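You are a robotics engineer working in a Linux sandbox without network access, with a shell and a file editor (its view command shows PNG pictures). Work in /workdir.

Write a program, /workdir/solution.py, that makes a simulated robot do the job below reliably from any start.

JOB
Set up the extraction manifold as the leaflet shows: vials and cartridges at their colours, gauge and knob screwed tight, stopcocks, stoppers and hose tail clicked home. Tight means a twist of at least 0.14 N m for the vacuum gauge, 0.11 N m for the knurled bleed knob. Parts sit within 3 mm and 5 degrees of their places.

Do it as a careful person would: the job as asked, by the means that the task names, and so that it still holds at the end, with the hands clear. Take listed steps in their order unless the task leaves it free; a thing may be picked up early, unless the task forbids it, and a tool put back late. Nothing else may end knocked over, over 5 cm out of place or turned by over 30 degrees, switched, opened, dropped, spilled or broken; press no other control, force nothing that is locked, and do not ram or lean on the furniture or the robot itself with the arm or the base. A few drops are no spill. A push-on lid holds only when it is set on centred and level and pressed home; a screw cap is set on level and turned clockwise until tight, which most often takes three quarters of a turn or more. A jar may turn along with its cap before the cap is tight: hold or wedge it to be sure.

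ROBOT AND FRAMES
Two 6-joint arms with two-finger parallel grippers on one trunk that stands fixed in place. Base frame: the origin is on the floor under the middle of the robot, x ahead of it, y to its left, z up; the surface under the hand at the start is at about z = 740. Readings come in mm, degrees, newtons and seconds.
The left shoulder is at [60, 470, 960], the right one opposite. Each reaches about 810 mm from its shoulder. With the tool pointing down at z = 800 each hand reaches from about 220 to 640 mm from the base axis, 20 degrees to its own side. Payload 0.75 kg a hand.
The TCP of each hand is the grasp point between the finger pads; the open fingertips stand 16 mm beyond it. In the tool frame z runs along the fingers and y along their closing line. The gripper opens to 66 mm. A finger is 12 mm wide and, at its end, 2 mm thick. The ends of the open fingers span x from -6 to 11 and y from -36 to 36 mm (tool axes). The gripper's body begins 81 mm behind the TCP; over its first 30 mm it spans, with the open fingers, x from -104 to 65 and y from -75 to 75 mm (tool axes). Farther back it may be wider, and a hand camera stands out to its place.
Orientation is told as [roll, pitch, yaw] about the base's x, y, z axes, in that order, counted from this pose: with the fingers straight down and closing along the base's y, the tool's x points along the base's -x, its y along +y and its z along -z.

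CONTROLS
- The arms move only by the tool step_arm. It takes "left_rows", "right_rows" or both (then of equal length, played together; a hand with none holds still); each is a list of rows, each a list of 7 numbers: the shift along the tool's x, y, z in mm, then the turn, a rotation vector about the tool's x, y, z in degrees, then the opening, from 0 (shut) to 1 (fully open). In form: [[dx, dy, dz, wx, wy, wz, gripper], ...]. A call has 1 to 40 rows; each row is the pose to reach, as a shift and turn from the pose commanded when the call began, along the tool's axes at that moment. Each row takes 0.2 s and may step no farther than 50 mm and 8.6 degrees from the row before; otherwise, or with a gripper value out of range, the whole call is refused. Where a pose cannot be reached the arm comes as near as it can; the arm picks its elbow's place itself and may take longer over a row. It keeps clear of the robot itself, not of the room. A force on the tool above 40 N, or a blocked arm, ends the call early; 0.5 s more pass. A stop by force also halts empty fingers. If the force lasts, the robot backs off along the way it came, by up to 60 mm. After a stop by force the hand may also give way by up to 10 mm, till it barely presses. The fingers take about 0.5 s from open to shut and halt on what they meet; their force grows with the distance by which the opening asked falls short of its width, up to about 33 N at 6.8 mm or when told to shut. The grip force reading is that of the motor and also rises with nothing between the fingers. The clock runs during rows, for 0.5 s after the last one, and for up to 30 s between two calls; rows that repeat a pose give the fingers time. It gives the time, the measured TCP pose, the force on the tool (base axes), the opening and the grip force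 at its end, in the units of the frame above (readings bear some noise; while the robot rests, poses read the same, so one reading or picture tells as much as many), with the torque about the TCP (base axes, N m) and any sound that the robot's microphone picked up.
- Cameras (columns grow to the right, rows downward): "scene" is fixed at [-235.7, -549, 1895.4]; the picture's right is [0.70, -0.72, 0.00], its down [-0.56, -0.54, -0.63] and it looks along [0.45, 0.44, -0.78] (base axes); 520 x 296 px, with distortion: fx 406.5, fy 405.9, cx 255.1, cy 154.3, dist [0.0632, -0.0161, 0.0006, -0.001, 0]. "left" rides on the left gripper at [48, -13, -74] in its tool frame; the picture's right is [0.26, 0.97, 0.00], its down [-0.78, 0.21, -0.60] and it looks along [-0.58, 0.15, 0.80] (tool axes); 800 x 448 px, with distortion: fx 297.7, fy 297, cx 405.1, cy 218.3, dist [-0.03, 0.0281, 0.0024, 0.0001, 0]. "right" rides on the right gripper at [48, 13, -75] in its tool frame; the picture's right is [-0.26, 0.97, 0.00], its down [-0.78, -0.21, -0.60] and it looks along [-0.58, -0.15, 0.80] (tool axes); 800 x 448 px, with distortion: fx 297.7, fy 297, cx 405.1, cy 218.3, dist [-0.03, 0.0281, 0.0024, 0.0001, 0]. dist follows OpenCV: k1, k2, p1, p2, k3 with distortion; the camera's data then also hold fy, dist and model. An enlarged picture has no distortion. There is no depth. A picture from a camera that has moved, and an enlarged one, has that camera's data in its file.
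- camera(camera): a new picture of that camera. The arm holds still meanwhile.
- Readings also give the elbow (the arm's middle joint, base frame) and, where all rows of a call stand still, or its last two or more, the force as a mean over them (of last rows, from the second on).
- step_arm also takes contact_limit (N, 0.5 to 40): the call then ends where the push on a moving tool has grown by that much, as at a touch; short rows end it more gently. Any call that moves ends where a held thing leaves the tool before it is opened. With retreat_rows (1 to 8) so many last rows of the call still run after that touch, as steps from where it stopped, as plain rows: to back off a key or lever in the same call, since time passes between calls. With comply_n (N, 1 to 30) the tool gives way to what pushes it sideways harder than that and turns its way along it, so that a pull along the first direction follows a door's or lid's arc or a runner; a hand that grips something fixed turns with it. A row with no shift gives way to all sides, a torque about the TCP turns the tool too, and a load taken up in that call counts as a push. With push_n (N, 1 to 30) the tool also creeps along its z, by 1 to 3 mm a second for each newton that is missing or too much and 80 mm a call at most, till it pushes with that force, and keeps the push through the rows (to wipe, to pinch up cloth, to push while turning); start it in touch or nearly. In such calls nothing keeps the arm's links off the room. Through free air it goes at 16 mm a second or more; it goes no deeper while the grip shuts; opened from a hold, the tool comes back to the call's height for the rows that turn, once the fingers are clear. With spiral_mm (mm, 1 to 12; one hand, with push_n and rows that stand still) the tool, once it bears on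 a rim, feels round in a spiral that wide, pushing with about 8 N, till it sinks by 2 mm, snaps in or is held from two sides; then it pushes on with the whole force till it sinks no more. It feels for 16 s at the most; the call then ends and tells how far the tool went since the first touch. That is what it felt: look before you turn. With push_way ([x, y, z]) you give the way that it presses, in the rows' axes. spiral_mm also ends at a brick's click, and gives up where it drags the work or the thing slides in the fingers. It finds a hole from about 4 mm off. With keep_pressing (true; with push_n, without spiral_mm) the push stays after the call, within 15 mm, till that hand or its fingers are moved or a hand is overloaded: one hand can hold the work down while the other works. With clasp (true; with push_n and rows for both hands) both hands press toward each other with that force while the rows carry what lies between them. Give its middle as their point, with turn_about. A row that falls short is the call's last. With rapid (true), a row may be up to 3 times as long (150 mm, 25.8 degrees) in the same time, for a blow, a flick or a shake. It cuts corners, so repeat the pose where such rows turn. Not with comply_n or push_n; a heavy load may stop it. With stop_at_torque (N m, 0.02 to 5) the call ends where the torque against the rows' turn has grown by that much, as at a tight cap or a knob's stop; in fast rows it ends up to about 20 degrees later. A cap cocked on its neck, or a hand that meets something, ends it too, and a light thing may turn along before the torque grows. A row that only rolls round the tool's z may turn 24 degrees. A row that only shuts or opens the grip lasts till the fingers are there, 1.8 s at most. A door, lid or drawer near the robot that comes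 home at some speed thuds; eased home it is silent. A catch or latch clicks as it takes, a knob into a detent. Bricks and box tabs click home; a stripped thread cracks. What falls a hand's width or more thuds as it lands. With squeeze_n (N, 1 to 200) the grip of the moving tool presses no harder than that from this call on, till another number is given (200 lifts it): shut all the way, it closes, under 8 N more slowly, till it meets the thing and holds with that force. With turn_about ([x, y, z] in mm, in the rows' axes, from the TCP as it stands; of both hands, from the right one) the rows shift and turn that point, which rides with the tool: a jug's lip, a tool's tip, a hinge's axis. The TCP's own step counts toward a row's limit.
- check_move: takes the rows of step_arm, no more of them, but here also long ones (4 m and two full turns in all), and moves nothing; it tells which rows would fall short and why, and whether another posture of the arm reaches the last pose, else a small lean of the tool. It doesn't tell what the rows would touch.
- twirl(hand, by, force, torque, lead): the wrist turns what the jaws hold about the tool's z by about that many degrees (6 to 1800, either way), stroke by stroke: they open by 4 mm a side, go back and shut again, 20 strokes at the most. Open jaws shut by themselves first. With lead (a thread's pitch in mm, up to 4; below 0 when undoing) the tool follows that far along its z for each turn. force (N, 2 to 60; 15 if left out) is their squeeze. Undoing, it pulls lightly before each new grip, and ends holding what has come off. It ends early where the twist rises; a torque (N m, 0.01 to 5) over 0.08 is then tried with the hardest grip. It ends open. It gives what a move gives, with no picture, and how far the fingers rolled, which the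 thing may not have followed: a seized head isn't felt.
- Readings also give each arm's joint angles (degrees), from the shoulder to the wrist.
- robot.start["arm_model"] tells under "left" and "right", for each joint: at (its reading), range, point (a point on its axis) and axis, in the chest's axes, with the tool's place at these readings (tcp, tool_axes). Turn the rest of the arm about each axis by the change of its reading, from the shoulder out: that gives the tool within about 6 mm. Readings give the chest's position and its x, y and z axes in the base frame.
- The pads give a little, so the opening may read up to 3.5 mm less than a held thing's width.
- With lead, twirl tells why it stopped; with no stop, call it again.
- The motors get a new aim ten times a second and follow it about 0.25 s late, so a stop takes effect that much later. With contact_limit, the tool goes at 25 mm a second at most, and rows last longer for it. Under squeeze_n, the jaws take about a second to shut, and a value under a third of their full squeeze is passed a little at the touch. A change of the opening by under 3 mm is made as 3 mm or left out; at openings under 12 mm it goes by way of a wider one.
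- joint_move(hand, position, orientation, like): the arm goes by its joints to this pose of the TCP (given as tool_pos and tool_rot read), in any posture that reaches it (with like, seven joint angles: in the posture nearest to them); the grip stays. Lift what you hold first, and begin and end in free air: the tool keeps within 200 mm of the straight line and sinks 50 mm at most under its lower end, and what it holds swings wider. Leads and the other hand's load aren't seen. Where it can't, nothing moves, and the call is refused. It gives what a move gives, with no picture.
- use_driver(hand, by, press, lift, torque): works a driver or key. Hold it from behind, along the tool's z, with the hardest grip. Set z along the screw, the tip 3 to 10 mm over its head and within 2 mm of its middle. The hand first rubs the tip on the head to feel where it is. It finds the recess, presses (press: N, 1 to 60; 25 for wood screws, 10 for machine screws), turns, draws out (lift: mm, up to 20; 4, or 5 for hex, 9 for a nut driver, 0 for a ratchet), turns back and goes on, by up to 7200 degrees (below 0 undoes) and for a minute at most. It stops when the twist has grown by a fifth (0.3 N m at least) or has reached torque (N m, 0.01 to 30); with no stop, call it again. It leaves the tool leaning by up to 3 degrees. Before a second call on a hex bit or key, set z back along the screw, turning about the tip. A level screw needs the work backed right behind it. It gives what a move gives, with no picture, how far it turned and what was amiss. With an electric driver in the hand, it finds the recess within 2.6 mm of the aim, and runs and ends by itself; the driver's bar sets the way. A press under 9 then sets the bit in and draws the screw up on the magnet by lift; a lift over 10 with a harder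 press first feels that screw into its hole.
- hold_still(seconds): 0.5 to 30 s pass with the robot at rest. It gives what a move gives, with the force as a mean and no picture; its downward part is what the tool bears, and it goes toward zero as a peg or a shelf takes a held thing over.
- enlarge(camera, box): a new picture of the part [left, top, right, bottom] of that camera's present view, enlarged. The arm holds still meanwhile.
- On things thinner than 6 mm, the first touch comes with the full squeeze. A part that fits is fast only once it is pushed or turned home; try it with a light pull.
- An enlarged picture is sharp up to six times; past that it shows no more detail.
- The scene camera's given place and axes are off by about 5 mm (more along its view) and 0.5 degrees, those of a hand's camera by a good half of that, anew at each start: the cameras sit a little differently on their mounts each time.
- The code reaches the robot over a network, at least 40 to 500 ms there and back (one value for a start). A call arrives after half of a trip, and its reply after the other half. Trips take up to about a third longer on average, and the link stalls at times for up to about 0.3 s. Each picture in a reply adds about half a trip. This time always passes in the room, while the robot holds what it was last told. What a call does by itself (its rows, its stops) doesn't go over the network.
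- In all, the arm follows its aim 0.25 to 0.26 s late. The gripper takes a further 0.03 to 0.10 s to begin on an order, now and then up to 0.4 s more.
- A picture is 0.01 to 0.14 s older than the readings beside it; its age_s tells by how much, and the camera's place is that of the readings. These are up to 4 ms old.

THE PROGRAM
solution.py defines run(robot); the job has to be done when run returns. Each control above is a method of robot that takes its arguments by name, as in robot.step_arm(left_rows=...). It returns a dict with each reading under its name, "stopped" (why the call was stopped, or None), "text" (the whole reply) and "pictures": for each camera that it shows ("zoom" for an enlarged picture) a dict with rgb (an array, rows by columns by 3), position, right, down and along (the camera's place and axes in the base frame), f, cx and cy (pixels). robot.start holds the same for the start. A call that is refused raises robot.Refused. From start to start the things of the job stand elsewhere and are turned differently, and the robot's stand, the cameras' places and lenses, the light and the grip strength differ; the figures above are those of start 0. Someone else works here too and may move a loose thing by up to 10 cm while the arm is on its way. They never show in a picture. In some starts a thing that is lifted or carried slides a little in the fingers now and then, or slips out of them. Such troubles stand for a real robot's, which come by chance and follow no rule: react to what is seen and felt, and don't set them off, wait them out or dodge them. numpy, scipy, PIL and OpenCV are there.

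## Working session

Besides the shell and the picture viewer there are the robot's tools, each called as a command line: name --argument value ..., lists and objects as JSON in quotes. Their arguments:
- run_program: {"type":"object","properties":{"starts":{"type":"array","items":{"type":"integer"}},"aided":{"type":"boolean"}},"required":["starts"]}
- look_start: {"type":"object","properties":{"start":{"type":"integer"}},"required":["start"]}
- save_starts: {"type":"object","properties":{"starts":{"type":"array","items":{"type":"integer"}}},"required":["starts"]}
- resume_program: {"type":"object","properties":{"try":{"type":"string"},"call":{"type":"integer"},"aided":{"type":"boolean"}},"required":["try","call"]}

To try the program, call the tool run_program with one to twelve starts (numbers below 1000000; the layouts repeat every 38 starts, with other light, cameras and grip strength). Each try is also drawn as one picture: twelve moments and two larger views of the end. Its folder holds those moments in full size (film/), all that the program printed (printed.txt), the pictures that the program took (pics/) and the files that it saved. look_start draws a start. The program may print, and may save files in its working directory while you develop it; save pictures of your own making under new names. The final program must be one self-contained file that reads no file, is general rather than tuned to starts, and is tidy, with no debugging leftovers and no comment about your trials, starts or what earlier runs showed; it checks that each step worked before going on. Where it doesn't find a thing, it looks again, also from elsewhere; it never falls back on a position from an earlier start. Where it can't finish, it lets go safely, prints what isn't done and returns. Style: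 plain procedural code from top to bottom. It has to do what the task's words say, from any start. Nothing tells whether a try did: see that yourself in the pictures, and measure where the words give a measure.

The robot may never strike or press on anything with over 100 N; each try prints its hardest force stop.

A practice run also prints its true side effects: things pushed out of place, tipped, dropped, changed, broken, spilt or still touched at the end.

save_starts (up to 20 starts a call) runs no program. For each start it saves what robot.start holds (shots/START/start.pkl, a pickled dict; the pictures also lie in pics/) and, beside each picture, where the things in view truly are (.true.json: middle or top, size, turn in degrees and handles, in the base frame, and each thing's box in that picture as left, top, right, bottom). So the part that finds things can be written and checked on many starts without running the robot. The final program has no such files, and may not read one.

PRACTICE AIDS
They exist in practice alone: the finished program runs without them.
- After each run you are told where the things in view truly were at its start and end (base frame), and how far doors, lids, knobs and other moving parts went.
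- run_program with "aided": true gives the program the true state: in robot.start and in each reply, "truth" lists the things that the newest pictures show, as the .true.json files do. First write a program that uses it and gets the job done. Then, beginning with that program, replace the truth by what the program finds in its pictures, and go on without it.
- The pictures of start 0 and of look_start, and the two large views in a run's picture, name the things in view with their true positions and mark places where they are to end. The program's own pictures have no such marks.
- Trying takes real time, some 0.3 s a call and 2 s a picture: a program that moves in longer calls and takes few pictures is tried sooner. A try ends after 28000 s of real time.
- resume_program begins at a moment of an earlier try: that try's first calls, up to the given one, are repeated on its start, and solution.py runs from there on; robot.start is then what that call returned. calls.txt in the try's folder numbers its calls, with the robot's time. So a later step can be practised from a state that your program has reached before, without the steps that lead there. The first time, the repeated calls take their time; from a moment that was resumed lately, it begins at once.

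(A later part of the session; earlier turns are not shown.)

```bash
cd /workdir && ls -la && ls tools src runs && cat src/10_maths.py
```

```text
total 3336
drwxr-xr-x  9 agent agent    4096 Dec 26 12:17 .
drwxr-xr-x 22 root  root     4096 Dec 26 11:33 ..
-rw-r--r--  1 agent agent 3368879 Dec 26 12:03 cal1.pkl
drwxr-xr-x  2 agent agent    4096 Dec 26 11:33 pics
drwxr-xr-x 14 agent agent    4096 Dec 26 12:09 runs
drwxr-xr-x 40 agent agent    4096 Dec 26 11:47 shots
-rw-r--r--  1 agent agent    2443 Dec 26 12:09 solution.py
drwxr-xr-x  2 agent agent    4096 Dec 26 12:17 src
drwxr-xr-x  3 agent agent    4096 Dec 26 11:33 start0
drwxr-xr-x  3 agent agent    4096 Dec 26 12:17 tools
drwxr-xr-x  2 agent agent    4096 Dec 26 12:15 v
runs:
002_start1
004_start0
005_start0
006_start0
007_start0
007_start11
007_start3
007_start5
007_start7
007_start9
008_start0
008_start7

src:
10_maths.py

tools:
__pycache__
ana.py
cal1.py
cal2.py
dev.py
lib.py
mont.py
# ------------------------------------------------------------------ poses (4 x 4, mm and radians)

DEG = np.pi / 180
EX, EY, EZ = np.eye(3)


def unit(v):
    v = np.asarray(v, float)
    return v / (np.linalg.norm(v, axis=-1, keepdims=True) + 1e-12)


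def norm(v):
    return np.linalg.norm(v, axis=-1)


def dot(a, b):
    return (a * b).sum(-1)


def turn(v):
    """Rotation matrices from rotation vectors."""
    v = np.asarray(v, float)
    if v.ndim == 1:
        return cv2.Rodrigues(v)[0]
    return Rotation.from_rotvec(v.reshape(-1, 3)).as_matrix().reshape(v.shape + (3,))


def turn_vector(R):
    if R.ndim == 2:
        return Rotation.from_matrix(R).as_rotvec()
    return Rotation.from_matrix(R.reshape(-1, 3, 3)).as_rotvec().reshape(R.shape[:-1])


def about(axis, angle):
    """Rotation matrices about the x (0), y (1) or z (2) axis."""
    c, s = np.cos(angle), np.sin(angle)
    R = np.zeros(np.shape(angle) + (3, 3))
    i, j = (axis + 1) % 3, (axis + 2) % 3
    R[..., axis, axis] = 1
    R[..., i, i] = R[..., j, j] = c
    R[..., j, i], R[..., i, j] = s, -s
    return R


def pose(R=np.eye(3), p=np.zeros(3)):
    R, p = np.asarray(R, float), np.asarray(p, float)
    T = np.zeros(np.broadcast_shapes(R.shape[:-2], p.shape[:-1]) + (4, 4))
    T[..., :3, :3], T[..., :3, 3], T[..., 3, 3] = R, p, 1
    return T


def shift(x, y, z):
    return pose(p=[x, y, z])


def level(x, y, z, yaw):
    return pose(about(2, yaw), np.stack(np.broadcast_arrays(x, y, z), -1))


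def yaw_of(T):
    return np.arctan2(T[..., 1, 0], T[..., 0, 0])


def inv(T):
    R = np.swapaxes(T[..., :3, :3], -1, -2)
    return pose(R, -(R @ T[..., :3, 3:])[..., 0])


def apply(T, X):
    """Points X (n x 3, or one point) carried by the pose or poses T."""
    X = np.asarray(X, float)
    if X.ndim == 1:
        return T[..., :3, :3] @ X + T[..., :3, 3]
    return X @ np.swapaxes(T[..., :3, :3], -1, -2) + T[..., None, :3, 3]


def nudge(d):
    """A pose from a shift and a rotation vector."""
    d = np.asarray(d, float)
    return pose(turn(d[..., 3:]), d[..., :3])


def gap(A, B):
    """The shift and rotation vector that lead from A to B, in A's axes."""
    D = inv(A) @ B
    return np.concatenate([D[..., :3, 3], turn_vector(D[..., :3, :3])], -1)


def wrap(a):
    return (a + np.pi) % (2 * np.pi) - np.pi


def angle_between(a, b):
    return np.arccos(np.clip(dot(unit(a), unit(b)), -1, 1))


def swing(a, b):
    """The least rotation that takes direction a to direction b."""
    axis = np.cross(a, b)
    if norm(axis) < 1e-9:
        axis = np.cross(a, [.36, .48, .8])
    return turn(unit(axis) * angle_between(a, b))


# ------------------------------------------------------------------ the arms' geometry

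HANDS = ("left", "right")
OTHER = {"left": "right", "right": "left"}
SIDE = {"left": 1, "right": -1}
SHOULDER = {h: np.array([60., 470. * SIDE[h], 960.]) for h in HANDS}
UPPER_ARM, FOREARM, HAND_LENGTH = np.array([59.55, 0, 300]), 300., 199.7
JOINT_AXES = (2, 1, 1, 2, 1, 2)
TOOL_DOWN = np.diag([-1., 1, -1])
FULL_OPENING = 66.


def chain(hand, q):
    """For joint angles q: a point on each joint's axis, the axes, and the tool's pose."""
    q = np.asarray(q, float)
    R, frames = np.eye(3), []
    for k, axis in enumerate(JOINT_AXES):
        R = R @ about(axis, q[..., k])
        frames.append(R)
    elbow = SHOULDER[hand] + frames[1] @ UPPER_ARM
    wrist = elbow + FOREARM * frames[2][..., 2]
    shoulder = SHOULDER[hand] + 0 * elbow
    points = np.stack([shoulder, shoulder, elbow, wrist, wrist, wrist], -2)
    axes = np.stack([F[..., axis] for F, axis in zip(frames, JOINT_AXES)], -2)
    return points, axes, pose(R, wrist + HAND_LENGTH * R[..., 2])


def forward(hand, q):
    return chain(hand, q)[2]


def jacobian(hand, q):
    points, axes, T = chain(hand, q)
    return np.vstack([np.cross(axes, T[:3, 3] - points).T, axes.T])


def backward(hand, T):
    """Joint angles for tool poses T, with the wrist bent downward; NaN where out of reach."""
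    d = T[..., :3, 3] - HAND_LENGTH * T[..., :3, 2] - SHOULDER[hand]
    upper, slant = norm(UPPER_ARM), np.arctan2(UPPER_ARM[0], UPPER_ARM[2])
    c = (dot(d, d) - upper ** 2 - FOREARM ** 2) / (2 * upper * FOREARM)
    bend = np.arccos(np.where(abs(c) <= 1, c, np.nan))
    waist = np.arctan2(d[..., 1], d[..., 0])
    lean = (np.arctan2(np.hypot(d[..., 0], d[..., 1]), d[..., 2]) - slant
            - np.arctan2(FOREARM * np.sin(bend), upper + FOREARM * np.cos(bend)))
    M = about(1, -(lean + bend + slant)) @ about(2, -waist) @ T[..., :3, :3]
    return np.stack([waist, lean, bend + slant, np.arctan2(M[..., 1, 2], M[..., 0, 2]),
                     np.arccos(np.clip(M[..., 2, 2], -1, 1)), np.arctan2(M[..., 2, 1], -M[..., 2, 0])], -1)


def flipped(q):
    """The same tool pose with the wrist bent the other way."""
    return np.concatenate([q[..., :3], wrap(q[..., 3:4] + np.pi), -q[..., 4:5], wrap(q[..., 5:] + np.pi)], -1)


def backward_near(hand, T, near):
    q = backward(hand, T)
    other = flipped(q)
    return np.where((norm(wrap(q - near)) <= norm(wrap(other - near)))[..., None], q, other)


def weight_torque(hand, q):
    """Roughly what the arm's own weight asks of each joint, in N m."""
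    points, axes, T = chain(hand, q)
    shoulder, elbow, wrist = points[..., 1, :], points[..., 2, :], points[..., 3, :]
    masses = ((.8, (shoulder + elbow) / 2, 2), (.6, .45 * elbow + .55 * wrist, 3),
              (.9, wrist + 80 * T[..., :3, 2] - 10 * T[..., :3, 0], 6))
    torque = 0
    for kg, centre, carriers in masses:
        lever = centre[..., None, :] - points
        moment = lever[..., 0] * axes[..., 1] - lever[..., 1] * axes[..., 0]
        torque = torque + kg * .00981 * moment * (np.arange(6) < carriers)
    return torque
```

```bash
cd /workdir && cat tools/dev.py tools/ana.py tools/lib.py tools/mont.py
```

```text
import numpy as np, pickle, time, cv2
from scipy.spatial.transform import Rotation as Rot
R0=np.diag([-1.,1,-1])
def rpy2R(r): return Rot.from_euler('xyz',r,degrees=True).as_matrix()@R0
def R2rpy(R): return Rot.from_matrix(R@R0).as_euler('xyz',degrees=True)
def rv(v): return Rot.from_rotvec(v,degrees=True).as_matrix()
def vr(R): return Rot.from_matrix(R).as_rotvec(degrees=True)
LOG=[]
class Rec:
    def __init__(s,robot):
        s.r=robot; s.start=robot.start; s.last=robot.start; s.Refused=robot.Refused; s.n=0
        LOG.append(('start',{},robot.start,0))
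    def __getattr__(s,k):
        def f(**kw):
            t=time.time(); r=getattr(s.r,k)(**kw)
            if 'left_tool_pos' in r: s.last=r
            LOG.append((k,kw,r,time.time()-t)); return r
        return f
def save(): pickle.dump(LOG,open('log.pkl','wb'))
def brief(r,h):
    return ' '.join(f"{k.replace(h+'_','')}={r[k]}" for k in ('time_s',h+'_tool_pos',h+'_tool_rot',h+'_contact_force',h+'_torque',h+'_width',h+'_grasp_force','stopped') if k in r)+''.join(f' {k}={v}' for k,v in r.items() if not k.startswith(('left_','right_','chest','text','pictures','truth','time_s','stopped')))
def zoom(robot,h,P,pic,k=4):
    d=np.array(P)-pic['position']; u=pic['cx']+pic['f']*(d@pic['right'])/(d@pic['along']); v=pic['cy']+pic['f']*(d@pic['down'])/(d@pic['along'])
    w,hh=800/k,448/k
    l=int(np.clip(u-w/2,0,800-w)); t=int(np.clip(v-hh/2,0,448-hh))
    return robot.enlarge(camera=h,box=[l,t,int(l+w),int(t+hh)])
SIDE={'left':1,'right':-1}
L1,L2,L3,A1=305.85,300.,199.7,11.227
def ax(a,d): v=np.zeros(3); v[a]=d; return rv(v)
def chain(h,q):
    """q: six joints. points and axes of joints, tool pose"""
    s=SIDE[h]; S=np.array([60,470*s,960.])
    Ra=ax(2,-s*q[0]); Rb=Ra@ax(1,q[1]); E=S+Rb@[59.55,0,300]; Rc=Rb@ax(1,q[2]); W=E+Rc@[0,0,L2]
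    Rd=Rc@ax(2,-s*q[3]); Re=Rd@ax(1,q[4]); Rf=Re@ax(2,-s*q[5])
    return np.array([S,S,E,W,W,W]),np.array([-s*Ra[:,2],Ra[:,1],Ra[:,1],-s*Rc[:,2],Rd[:,1],-s*Re[:,2]]),W+L3*Rf[:,2],Rf
def fk(h,q): return chain(h,q)[2:]
def jac(h,q):
    P,A,p,R=chain(h,q); return np.vstack([np.cross(A,p-P).T*np.pi/180,A.T])
def ik(h,p,R,near=None):
    s=SIDE[h]; d=np.asarray(p)-L3*R[:,2]-[60,470*s,960.]
    q0=-s*np.degrees(np.arctan2(d[1],d[0])); r=np.hypot(d[0],d[1]); D=np.linalg.norm(d)
    c=(D*D-L1*L1-L2*L2)/(2*L1*L2)
    if abs(c)>1: return None
    e=np.arccos(c); q1=np.degrees(np.arctan2(r,d[2])-np.arctan2(L2*np.sin(e),L1+L2*np.cos(e)))-A1; q2=np.degrees(e)+A1
    M=(ax(2,-s*q0)@ax(1,q1+q2)).T@R
    a,b,c=Rot.from_matrix(M).as_euler('ZYZ',degrees=True)
    return np.array([q0,q1,q2,-s*a,b,-s*c])
def joints(r,h): return np.array(r[h+'_joint angles'])[[0,1,3,4,5,6]]
def pose(r,h): return np.array(r[h+'_tool_pos']),rpy2R(r[h+'_tool_rot'])
def row(p0,R0_,p,R,g): return [*(R0_.T@(p-p0)),*vr(R0_.T@R),g]
import numpy as np, cv2, pickle, json
from scipy.optimize import least_squares
from scipy.spatial.transform import Rotation as Rot
from scipy import ndimage as ndi
np.set_printoptions(precision=2,suppress=True,linewidth=170)
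def K(p): return np.array([[p['f'],0,p['cx']],[0,p.get('fy',p['f']),p['cy']],[0,0,1.]])
def D(p): return np.array(p.get('dist',np.zeros(5)),float)
def camR(p):
    U,_,V=np.linalg.svd(np.array([p['right'],p['down'],p['along']]).T); return U@V
def undist(p,uv): return cv2.undistortPoints(np.array(uv,float).reshape(-1,1,2),K(p),D(p)).reshape(-1,2)
def proj(p,X,R=None,t=None):
    R=camR(p) if R is None else R; t=p['position'] if t is None else t
    Xc=(np.asarray(X,float)-t)@R
    return cv2.projectPoints(Xc.reshape(-1,1,3),np.zeros(3),np.zeros(3),K(p),D(p))[0].reshape(-1,2)
def rect(p,Rcm,tcm,x0,x1,y0,y1,s=4,z=0):
    xs,ys=np.meshgrid(np.arange(x0,x1,1/s),np.arange(y1,y0,-1/s))
    X=np.stack([xs,ys,np.full_like(xs,z)],-1).reshape(-1,3)@Rcm.T+tcm
    uv=cv2.projectPoints(X.reshape(-1,1,3),np.zeros(3),np.zeros(3),K(p),D(p))[0].reshape(*xs.shape,2).astype(np.float32)
    return cv2.remap(p['rgb'],uv[...,0],uv[...,1],cv2.INTER_CUBIC)
def grid(im,x0,x1,y0,y1,s,step=10):
    im=np.ascontiguousarray(im[...,::-1]); o=im.copy()
    for x in range(int(np.ceil(x0/step)*step),int(x1),step):
        u=int(round((x-x0)*s)); cv2.line(o,(u,0),(u,im.shape[0]),(255,0,255),1)
    for y in range(int(np.ceil(y0/step)*step),int(y1),step):
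        v=int(round((y1-y)*s)); cv2.line(o,(0,v),(im.shape[1],v),(255,0,255),1)
    o=cv2.addWeighted(o,.3,im,.7,0)
    for x in range(int(np.ceil(x0/step/2)*step*2),int(x1),step*2): cv2.putText(o,str(x),(int((x-x0)*s)-8,10),0,.35,(0,0,0),1)
    for y in range(int(np.ceil(y0/step/2)*step*2),int(y1),step*2): cv2.putText(o,str(y),(0,int((y1-y)*s)+3),0,.35,(0,0,0),1)
    return o
def pics(run):
    L=pickle.load(open(f'runs/{run}/log.pkl','rb')); out=[]; last=L[0][2]
    for i,(k,kw,r,t) in enumerate(L):
        if 'left_tool_pos' in r: last=r
        if k in('camera','enlarge'):
            p=list(r['pictures'].values())[0]; p['hand']=kw['camera']; p['rd']=last; p['i']=i; p['zoom']=k=='enlarge'; out.append(p)
    return out
def sample(im,uv):
    uv=np.asarray(uv,np.float32); sh=uv.shape[:-1]
    return cv2.remap(im,uv.reshape(-1,uv.shape[-2],2)[...,0],uv.reshape(-1,uv.shape[-2],2)[...,1],cv2.INTER_LINEAR,borderMode=cv2.BORDER_REPLICATE).reshape(*sh,-1)
def cproj(p,Xc): return cv2.projectPoints(np.asarray(Xc,float).reshape(-1,1,3),np.zeros(3),np.zeros(3),K(p),D(p))[0].reshape(-1,2)
def poly(pts,z=0,step=4,m=3):
    X=[];T=[];pts=np.array(pts,float)
    for a,b in zip(pts,np.roll(pts,-1,0)):
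        L=np.linalg.norm(b-a);t=(b-a)/L
        for s in np.linspace(m,L-m,max(2,int(L/step))): X.append([*(a+s*t),z]);T.append([*t,0])
    return np.array(X),np.array(T)
def box(cx,cy,w,h,z=0,step=4,m=3): return poly([(cx-w/2,cy-h/2),(cx+w/2,cy-h/2),(cx+w/2,cy+h/2),(cx-w/2,cy+h/2)],z,step,m)
def circ(cx,cy,r,z,n=16):
    a=np.arange(n)*2*np.pi/n
    return np.stack([cx+r*np.cos(a),cy+r*np.sin(a),np.full(n,z)],1),np.stack([-np.sin(a),np.cos(a),0*a],1)
def cat(L): return np.concatenate([l[0] for l in L]),np.concatenate([l[1] for l in L])
def edgefit(p,R,t,X,T,ranges=(8,4,2,2),dark=70):
    im=p['rgb'].astype(np.float32); H,W=im.shape[:2]
    for rg in ranges:
        uv=cproj(p,X@R.T+t); d=cproj(p,(X+.1*T)@R.T+t)-uv; d/=np.linalg.norm(d,axis=1)[:,None]; n=np.stack([-d[:,1],d[:,0]],1)
        s=np.arange(-rg-1,rg+1.01,.25); pr=sample(im,uv[:,None]+n[:,None]*s[None,:,None])
        g=np.linalg.norm(pr[:,8:]-pr[:,:-8],axis=2); k=g.argmax(1); ss=s[4:-4]
        w=np.maximum(g-.6*g.max(1)[:,None],0)*(abs(ss[None]-ss[k][:,None])<2); off=(w*ss).sum(1)/(w.sum(1)+1e-9)
        ok=(g.max(1)>15)&(uv[:,0]>3)&(uv[:,0]<W-4)&(uv[:,1]>3)&(uv[:,1]<H-4)&(pr.max(2).min(1)>dark)
        tg=uv+n*off[:,None]
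        f=lambda x:((cproj(p,X[ok]@(Rot.from_rotvec(x[:3]).as_matrix()@R).T+t+x[3:])-tg[ok])*n[ok]).sum(1)
        r=least_squares(f,np.zeros(6),loss='cauchy',f_scale=max(.3,rg/6),x_scale=[.01]*3+[1]*3); R=Rot.from_rotvec(r.x[:3]).as_matrix()@R;t=t+r.x[3:]
    return R,t,np.median(abs(r.fun)),ok.sum(),(ok,tg,n)
def pnp(p,X,uv):
    ok,r,t=cv2.solvePnP(np.array(X,float),np.array(uv,float),K(p),D(p),flags=cv2.SOLVEPNP_SQPNP); return cv2.Rodrigues(r)[0],t.ravel()
def blobs(p,amin=60):
    hsv=cv2.cvtColor(p['rgb'],cv2.COLOR_RGB2HSV); H,S,V=[hsv[...,i].astype(int) for i in range(3)]
    o=[]
    for m in ((H<8)|(H>170),(H>15)&(H<34),(H>50)&(H<85),(H>105)&(H<125)):
        n,l,st,ce=cv2.connectedComponentsWithStats((m&(S>95)&(V>60)).astype(np.uint8))
        o.append([(ce[j],int(st[j,4])) for j in range(1,n) if st[j,4]>amin])
    return o
XS=[-84,-40,40,84]
def Rz(a): return Rot.from_euler('z',a,degrees=True).as_matrix()
def initplate(p,c,yaw,sy,z):
    Rw=Rz(yaw); tw=np.array([c[0],c[1],z]); Rc=camR(p)
    R=Rc.T@Rw; t=Rc.T@(tw-p['position'])
    uv=cproj(p,np.array([(x,sy,0) for x in XS])@R.T+t); B=blobs(p); X=[];U=[]
    for k in range(4):
        if B[k]:
            b=min(B[k],key=lambda b:np.linalg.norm(b[0]-uv[k]))
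            if np.linalg.norm(b[0]-uv[k])<p['f']*.15 and 15<b[0][1]<430 and 15<b[0][0]<785: X.append((XS[k],sy,0));U.append(b[0])
    if len(X)<2: return None
    X=np.array(X,float);U=np.array(U)
    def f(x):
        Q=Rot.from_rotvec(x[:3]).as_matrix()
        return np.r_[(cproj(p,(X@R.T+t)@Q.T+x[3:])-U).ravel(),x[:3]/.05,x[3:]/6]
    x=least_squares(f,np.zeros(6),loss='soft_l1').x; Q=Rot.from_rotvec(x[:3]).as_matrix()
    return Q@R,Q@t+x[3:]
"""dev: load the src parts as one namespace"""
import glob, numpy as np, cv2, sys, pickle, time
from scipy.spatial.transform import Rotation
from scipy import ndimage
np.set_printoptions(precision=2,suppress=True,linewidth=190)
cv2.setNumThreads(1)
for _f in sorted(glob.glob('/workdir/src/[0-9]*.py')): exec(compile(open(_f).read(),_f,'exec'),globals())
import sys,cv2,numpy as np
def mont(ims,cols,w=None,labels=None):
    if w: ims=[cv2.resize(i,(w,int(i.shape[0]*w/i.shape[1])),interpolation=cv2.INTER_AREA if w<i.shape[1] else cv2.INTER_CUBIC) for i in ims]
    H=max(i.shape[0] for i in ims);W=max(i.shape[1] for i in ims)
    rows=(len(ims)+cols-1)//cols
    o=np.zeros((rows*H,cols*W,3),np.uint8)
    for k,i in enumerate(ims):
        r,c=divmod(k,cols);o[r*H:r*H+i.shape[0],c*W:c*W+i.shape[1]]=i
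        if labels: cv2.putText(o,str(labels[k]),(c*W+3,r*H+16),0,0.55,(0,255,255),2)
    return o
if __name__=='__main__':
    out,cols,w=sys.argv[1],int(sys.argv[2]),int(sys.argv[3])
    fs=sys.argv[4:]
    cv2.imwrite(out,mont([cv2.imread(f) for f in fs],cols,w or None,[f.replace('runs/','').replace('/pics','').replace('shots/','')[-28:-4] for f in fs]))
```

View /workdir/start0/pics/000_scene.png

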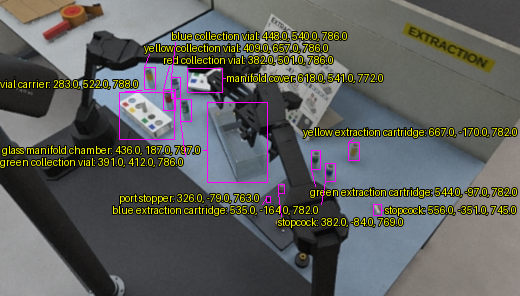

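```bash
cd /workdir && ls v runs/005_start0 runs/005_start0/pics runs/008_start0/pics | head -150; cat solution.py; cat tools/cal2.py; cat shots/0/pics/000_scene.true.json | head -c 2500
```

```text
runs/005_start0:
calls.txt
film
film.png
log.pkl
pics
printed.txt
solution.py

runs/005_start0/pics:
000_left.json
000_left.png
000_right.json
000_right.png
000_scene.json
000_scene.png
003_right.json
003_right.png
004_zoom.json
004_zoom.png
008_right.json
008_right.png
009_zoom.json
009_zoom.png
013_right.json
013_right.png
014_zoom.json
014_zoom.png
018_right.json
018_right.png
019_zoom.json
019_zoom.png
022_right.json
022_right.png
023_zoom.json
023_zoom.png
028_right.json
028_right.png
029_zoom.json
029_zoom.png
033_right.json
033_right.png
034_zoom.json
034_zoom.png
038_right.json
038_right.png
039_zoom.json
039_zoom.png
043_right.json
043_right.png
044_zoom.json
044_zoom.png
049_left.json
049_left.png
050_zoom.json
050_zoom.png
054_left.json
054_left.png
055_zoom.json
055_zoom.png
058_left.json
058_left.png
060_zoom.json
060_zoom.png
064_left.json
064_left.png
065_zoom.json
065_zoom.png
069_left.json
069_left.png
070_zoom.json
070_zoom.png
073_left.json
073_left.png
074_zoom.json
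074_zoom.png
078_left.json
078_left.png
079_zoom.json
079_zoom.png
083_left.json
083_left.png
084_zoom.json
084_zoom.png
089_left.json
089_left.png
090_zoom.json
090_zoom.png
094_left.json
094_left.png
095_zoom.json
095_zoom.png
099_left.json
099_left.png
100_zoom.json
100_zoom.png
103_left.json
103_left.png
104_zoom.json
104_zoom.png

runs/008_start0/pics:
000_left.json
000_left.png
000_right.json
000_right.png
000_scene.json
000_scene.png
008_right.json
008_right.png
009_zoom.json
009_zoom.png
013_right.json
013_right.png
014_zoom.json
014_zoom.png
018_right.json
018_right.png
019_zoom.json
019_zoom.png
023_right.json
023_right.png
024_zoom.json
024_zoom.png
027_right.json
027_right.png
028_zoom.json
028_zoom.png
032_right.json
032_right.png
033_zoom.json
033_zoom.png
037_right.json
037_right.png
038_zoom.json
038_zoom.png
042_right.json
042_right.png
043_zoom.json
043_zoom.png
046_right.json
046_right.png
047_zoom.json
047_zoom.png
051_right.json
051_right.png
052_zoom.json
052_zoom.png
056_right.json
056_right.png
import sys; sys.path.insert(0,'/workdir/tools')
from dev import *
np.set_printoptions(precision=2,suppress=True,linewidth=170)
LO=np.array([-170,-100,8,-170,-100,-170]);HI=np.array([170,66,170,170,120,170])
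def run(robot):
    robot=Rec(robot); h='right'
    T=robot.start['truth']
    def jm(h,p,R):
        q=ik(h,p,R)
        robot.joint_move(hand=h,position=list(map(float,p)),orientation=R2rpy(R).tolist(),like=[q[0],q[1],0,*q[2:]])
        return robot.hold_still(seconds=.5)
    jm('left',[350,450,1050],rpy2R([0,0,0]))
    jm('right',[350,-250,1050],rpy2R([0,0,0]))
    c=np.mean([o['centre'] for o in T if o['name']=='stopcock' and o['tilt']==0],0)-[30,0,10]
    rng=np.random.default_rng(1)
    ray=np.array([-.27,-.07,1.04]); ray/=np.linalg.norm(ray)
    V=[]
    while len(V)<22:
        a=rng.uniform(0,2*np.pi); R=rv(rng.uniform(0,60)*np.array([np.cos(a),np.sin(a),0]))@rpy2R([0,0,rng.uniform(-160,160)])
        p=c-rng.uniform(220,320)*R@ray-R@[48,13,-74]
        q=ik(h,p,R)
        if q is None or (q<LO).any() or (q>HI).any() or p[2]<900 or abs(q[3])>80 or q[4]<20: continue
        W=p-200*R[:,2]
        if any(x[0]>560 for x in (p,W)) or np.hypot(*(p[:2]-[60,-470]))<200: continue
        V.append((p,R,q))
    V.sort(key=lambda v:v[2][5])
    for p,R,q in V:
        try: jm(h,p,R)
        except robot.Refused as e: print('refused',e); continue
        robot.camera(camera=h); LOG[-1][2]['pictures'][h]['name']='tray'
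        robot.enlarge(camera=h,box=[240,10,560,189])
    # fingers at several openings
    jm('right',[400,-420,900],rpy2R([0,0,0]))
    jm('left',[450,700,900],rpy2R([0,0,0]))
    for g in (1,.66,.4,.18,0):
        robot.step_arm(left_rows=[[0]*6+[g]]*5,right_rows=[[0]*6+[g]]*5)
        for hh in ('left','right'):
            robot.camera(camera=hh); LOG[-1][2]['pictures'][hh]['name']='fingers'
            robot.enlarge(camera=hh,box=[280,90,520,224]); LOG[-1][2]['pictures']['zoom']['name']='fingers'
    # one hand seen by the other
    robot.step_arm(left_rows=[[0]*6+[.5]]*5,right_rows=[[0]*6+[1]]*5)
    jm('right',[350,-200,1050],rpy2R([0,0,0]))
    R=rpy2R([0,-70,90]); jm('right',[330,-130,1060],R)
    for yaw in (-135,-90,-45,0,45):
        jm('left',[330,170,1000],rpy2R([0,0,yaw]))
        robot.camera(camera='right'); LOG[-1][2]['pictures']['right']['name']='hand'
        robot.enlarge(camera='right',box=[280,20,520,154]); LOG[-1][2]['pictures']['zoom']['name']='hand'
    save()
import sys; sys.path.insert(0,'tools')
from ana import *
from dev import *
out=pickle.load(open('cal1.pkl','rb'))
def grav(h,q):
    P,A,p,R=chain(h,q); W=P[3]; E=P[2]; S=P[0]
    ms=[(0.8,(S+E)/2,1),(0.6,E+(W-E)*.55,2),(0.9,W+80*R[:,2]-10*R[:,0],5)]
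    tau=np.zeros(6)
    for m,c,j in ms:
        for k in range(j+1): tau[k]+=A[k]@np.cross((c-P[k])/1000,[0,0,-9.81*m])
    return tau
def prep(s):
    T,res=out[s]; L=pickle.load(open(f'runs/007_start{s}/log.pkl','rb')); prev=None
    for r in res:
        p=r['p']; h='left'; pm,Rm=pose(p['rd'],h); r['q']=ik(h,pm,Rm); r['tau']=grav(h,r['q'])
        c=L[p['i']-2][1]; r['lag']=ik(h,c['position'],rpy2R(c['orientation']))-r['q']
        r['dq']=r['q']-ik(h,*pose([l for l in L[:p['i']-2] if 'left_tool_pos' in l[2]][-1][2],h))
    Rt=Rot.from_matrix([pose(r['p']['rd'],'left')[1].T@camR(r['p']) for r in res]).mean().as_matrix()
    tt=np.mean([pose(r['p']['rd'],'left')[1].T@(r['p']['position']-pose(r['p']['rd'],'left')[0]) for r in res],0)
    for r in res:
        Rw=camR(r['p'])@Rt.T; r['q']=ik('left',r['p']['position']-Rw@tt,Rw)
        # information of the picture fit
        def f(x): return ((cproj(r['p'],r['X'][r['ok']]@(rv(x[:3])@r['R']).T+r['t']+x[3:])-r['tg'][r['ok']])*r['nn'][r['ok']]).sum(1)
    return T,res,Rt,tt
def fit(s,use,show=False):
    T,res,Rt,tt=DD[s]
    names=dict(off=6,mount=6,obj=8,comp=3,base=3,ln=3,back=6,scale=6,sgn=6,ecc=12)
    sl={};n=0
    for k in names:
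        if k in use: sl[k]=slice(n,n+names[k]);n+=names[k]
    def f(x,raw=False):
        g=lambda k:x[sl[k]] if k in sl else np.zeros(names[k])
        o=[]
        for r in res:
            q=r['q']+g('off')+np.array([0,*g('comp')[:2],0,g('comp')[2],0])*r['tau']+g('back')*np.sign(r['dq'])+g('scale')*r['q']/57+g('sgn')*np.tanh(r['tau']/.05)+g('ecc')[:6]*np.sin(np.radians(r['q']))+g('ecc')[6:]*np.cos(np.radians(r['q']))
            P,A,p,R=chain('left',q)
            p=p+g('ln')[0]*(P[2]-P[0])/306+g('ln')[1]*(P[3]-P[2])/300
            B=rv([*g('base')[:2],0]); p=B@(p-P[0])+P[0]; R=B@R
            Rc=R@rv(g('mount')[:3])@Rt; c=p+R@(tt+g('mount')[3:])
            ob=T[r['name']]; k=4*(r['name'][0]=='v'); d=g('obj')[k:k+4]
            e=c+Rc@r['t']-[ob['centre'][0]+d[0],ob['centre'][1]+d[1],778+d[2]]
            o.append(np.r_[e,vr(Rc@r['R']@Rz(ob['yaw']+d[3]).T)])
        o=np.array(o)
        if raw: return o
        return np.r_[(o/[.5,.5,.5,.2,.2,.1]).ravel(),g('obj')/[.3,.3,5,.3,.3,.3,5,.3],g('mount')/[.5,.5,.5,3,3,3],x/20]
    r=least_squares(f,np.zeros(n),loss='soft_l1'); o=f(r.x,True)
    print(s,use,'rms',np.sqrt((o**2).mean(0)))
    if show: print('    ',{k:r.x[sl[k]] for k in sl})
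    return o
DD={s:prep(s) for s in out}
if __name__=='__main__':
    print(DD[0][2].round(4).tolist(),DD[0][3],DD[3][3])
    for s in out:
        fit(s,['obj'])
        fit(s,['obj','off','mount'],1)
        fit(s,['obj','off','mount','comp'],1)
        fit(s,['obj','off','mount','comp','back'],1)
{"time_s": 0.0, "things": [{"name": "glass manifold chamber", "centre": [436.0, 187.0, 797.0], "size": [348.0, 110.0, 115.0], "yaw": 65.0, "tilt": 0, "foot_top_z": [740.0, 855.0], "box": [207, 102, 267, 182]}, {"name": "vial carrier", "centre": [283.0, 522.0, 788.0], "size": [220.0, 90.0, 96.0], "yaw": -91.0, "tilt": 0, "foot_top_z": [740.0, 836.0], "box": [119, 92, 174, 139]}, {"name": "manifold cover", "centre": [618.0, 541.0, 772.0], "size": [240.0, 110.0, 64.0], "yaw": -147.0, "tilt": 0, "foot_top_z": [740.0, 804.0], "box": [187, 68, 222, 92]}, {"name": "red collection vial", "centre": [382.0, 501.0, 786.0], "size": [28.0, 28.0, 92.0], "yaw": 145.0, "tilt": 0, "foot_top_z": [740.0, 832.0], "box": [163, 89, 175, 110]}, {"name": "red extraction cartridge", "centre": [442.0, -133.0, 790.0], "size": [27.0, 27.0, 85.0], "yaw": -95.0, "tilt": 0, "foot_top_z": [748.0, 833.0]}, {"name": "yellow collection vial", "centre": [409.0, 657.0, 786.0], "size": [28.0, 28.0, 92.0], "yaw": 171.0, "tilt": 0, "foot_top_z": [740.0, 832.0], "box": [144, 67, 155, 89]}, {"name": "yellow extraction cartridge", "centre": [667.0, -170.0, 782.0], "size": [27.0, 27.0, 85.0], "yaw": 42.0, "tilt": 0, "foot_top_z": [740.0, 825.0], "box": [348, 142, 359, 160]}, {"name": "green collection vial", "centre": [391.0, 412.0, 786.0], "size": [28.0, 28.0, 92.0], "yaw": -88.0, "tilt": 0, "foot_top_z": [740.0, 832.0], "box": [180, 99, 191, 121]}, {"name": "green extraction cartridge", "centre": [544.0, -97.0, 782.0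], "size": [27.0, 27.0, 85.0], "yaw": -31.0, "tilt": 0, "foot_top_z": [740.0, 825.0], "box": [311, 150, 320, 169]}, {"name": "blue collection vial", "centre": [448.0, 540.0, 786.0], "size": [28.0, 28.0, 92.0], "yaw": -27.0, "tilt": 0, "foot_top_z": [740.0, 832.0], "box": [171, 77, 180, 98]}, {"name": "blue extraction cartridge", "centre": [535.0, -164.0, 782.0], "size": [27.0, 27.0, 85.0], "yaw": -137.0, "tilt": 0, "foot_top_z": [740.0, 825.0], "box": [325, 163, 335, 181]}, {"name": "stopcock", "centre": [382.0, -84.0, 769.0], "size": [12.0, 20.0, 38.0], "yaw": -95.0, "tilt": 0, "foot_top_z": [750.0, 788.0], "box": [278, 184, 284, 193]}, {"name": "stopcock", "centre": [378.0, -127.0, 769.0], "size": [12.0, 20.0, 38.0], "yaw": -95.0, "tilt": 0, "foot_top_z": [750.0, 788.0]}, {"name": "stopcock", "centre": [375.0, -171.0, 769.0], "size": [12.0, 20.0, 38.0], "yaw": -95.0, "tilt": 0, "foot_top_z": [750.0, 788.0]}, {"name": "stopcock", "centre": [556.0, -351.0, 745.0], "size": [12.0, 20.0, 
```

```bash
cd /workdir && ls v; rm -f v/m.png; python3 tools/mont.py v/m.png 2 800 runs/008_start0/pics/008_right.png runs/008_start0/pics/009_zoom.png runs/008_start7/pics/0[23][38]_right.png runs/008_start7/pics/0[23][49]_zoom.png 2>&1 | tail -1; ls runs/008_start7/pics | grep png | tr '\n' ' '
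```

```text
a.png
b.png
t13.png
t14.png
t15.png
t16.png
000_left.png 000_right.png 000_scene.png 009_right.png 010_zoom.png 013_right.png 015_zoom.png 018_right.png 019_zoom.png 023_right.png 024_zoom.png 028_right.png 029_zoom.png 033_right.png 034_zoom.png 037_right.png 039_zoom.png 042_right.png 043_zoom.png 047_right.png 048_zoom.png 052_right.png 053_zoom.png 057_right.png 058_zoom.png 062_right.png 063_zoom.png 067_right.png 068_zoom.png 072_right.png 073_zoom.png 076_right.png 077_zoom.png 081_right.png 082_zoom.png 086_right.png 087_zoom.png 091_right.png 092_zoom.png 096_right.png 097_zoom.png 101_right.png 102_zoom.png 105_right.png 106_zoom.png 110_right.png 111_zoom.png 119_left.png 120_zoom.png 121_right.png 122_zoom.png 124_left.png 125_zoom.png 126_right.png 128_zoom.png 130_left.png 131_zoom.png 132_right.png 133_zoom.png 136_left.png 137_zoom.png 138_right.png 139_zoom.png 141_left.png 142_zoom.png 143_right.png 144_zoom.png 154_right.png 155_zoom.png 159_right.png 160_zoom.png 163_right.png 164_zoom.png 168_right.png 169_zoom.png 172_right.png 173_zoom.png 
```

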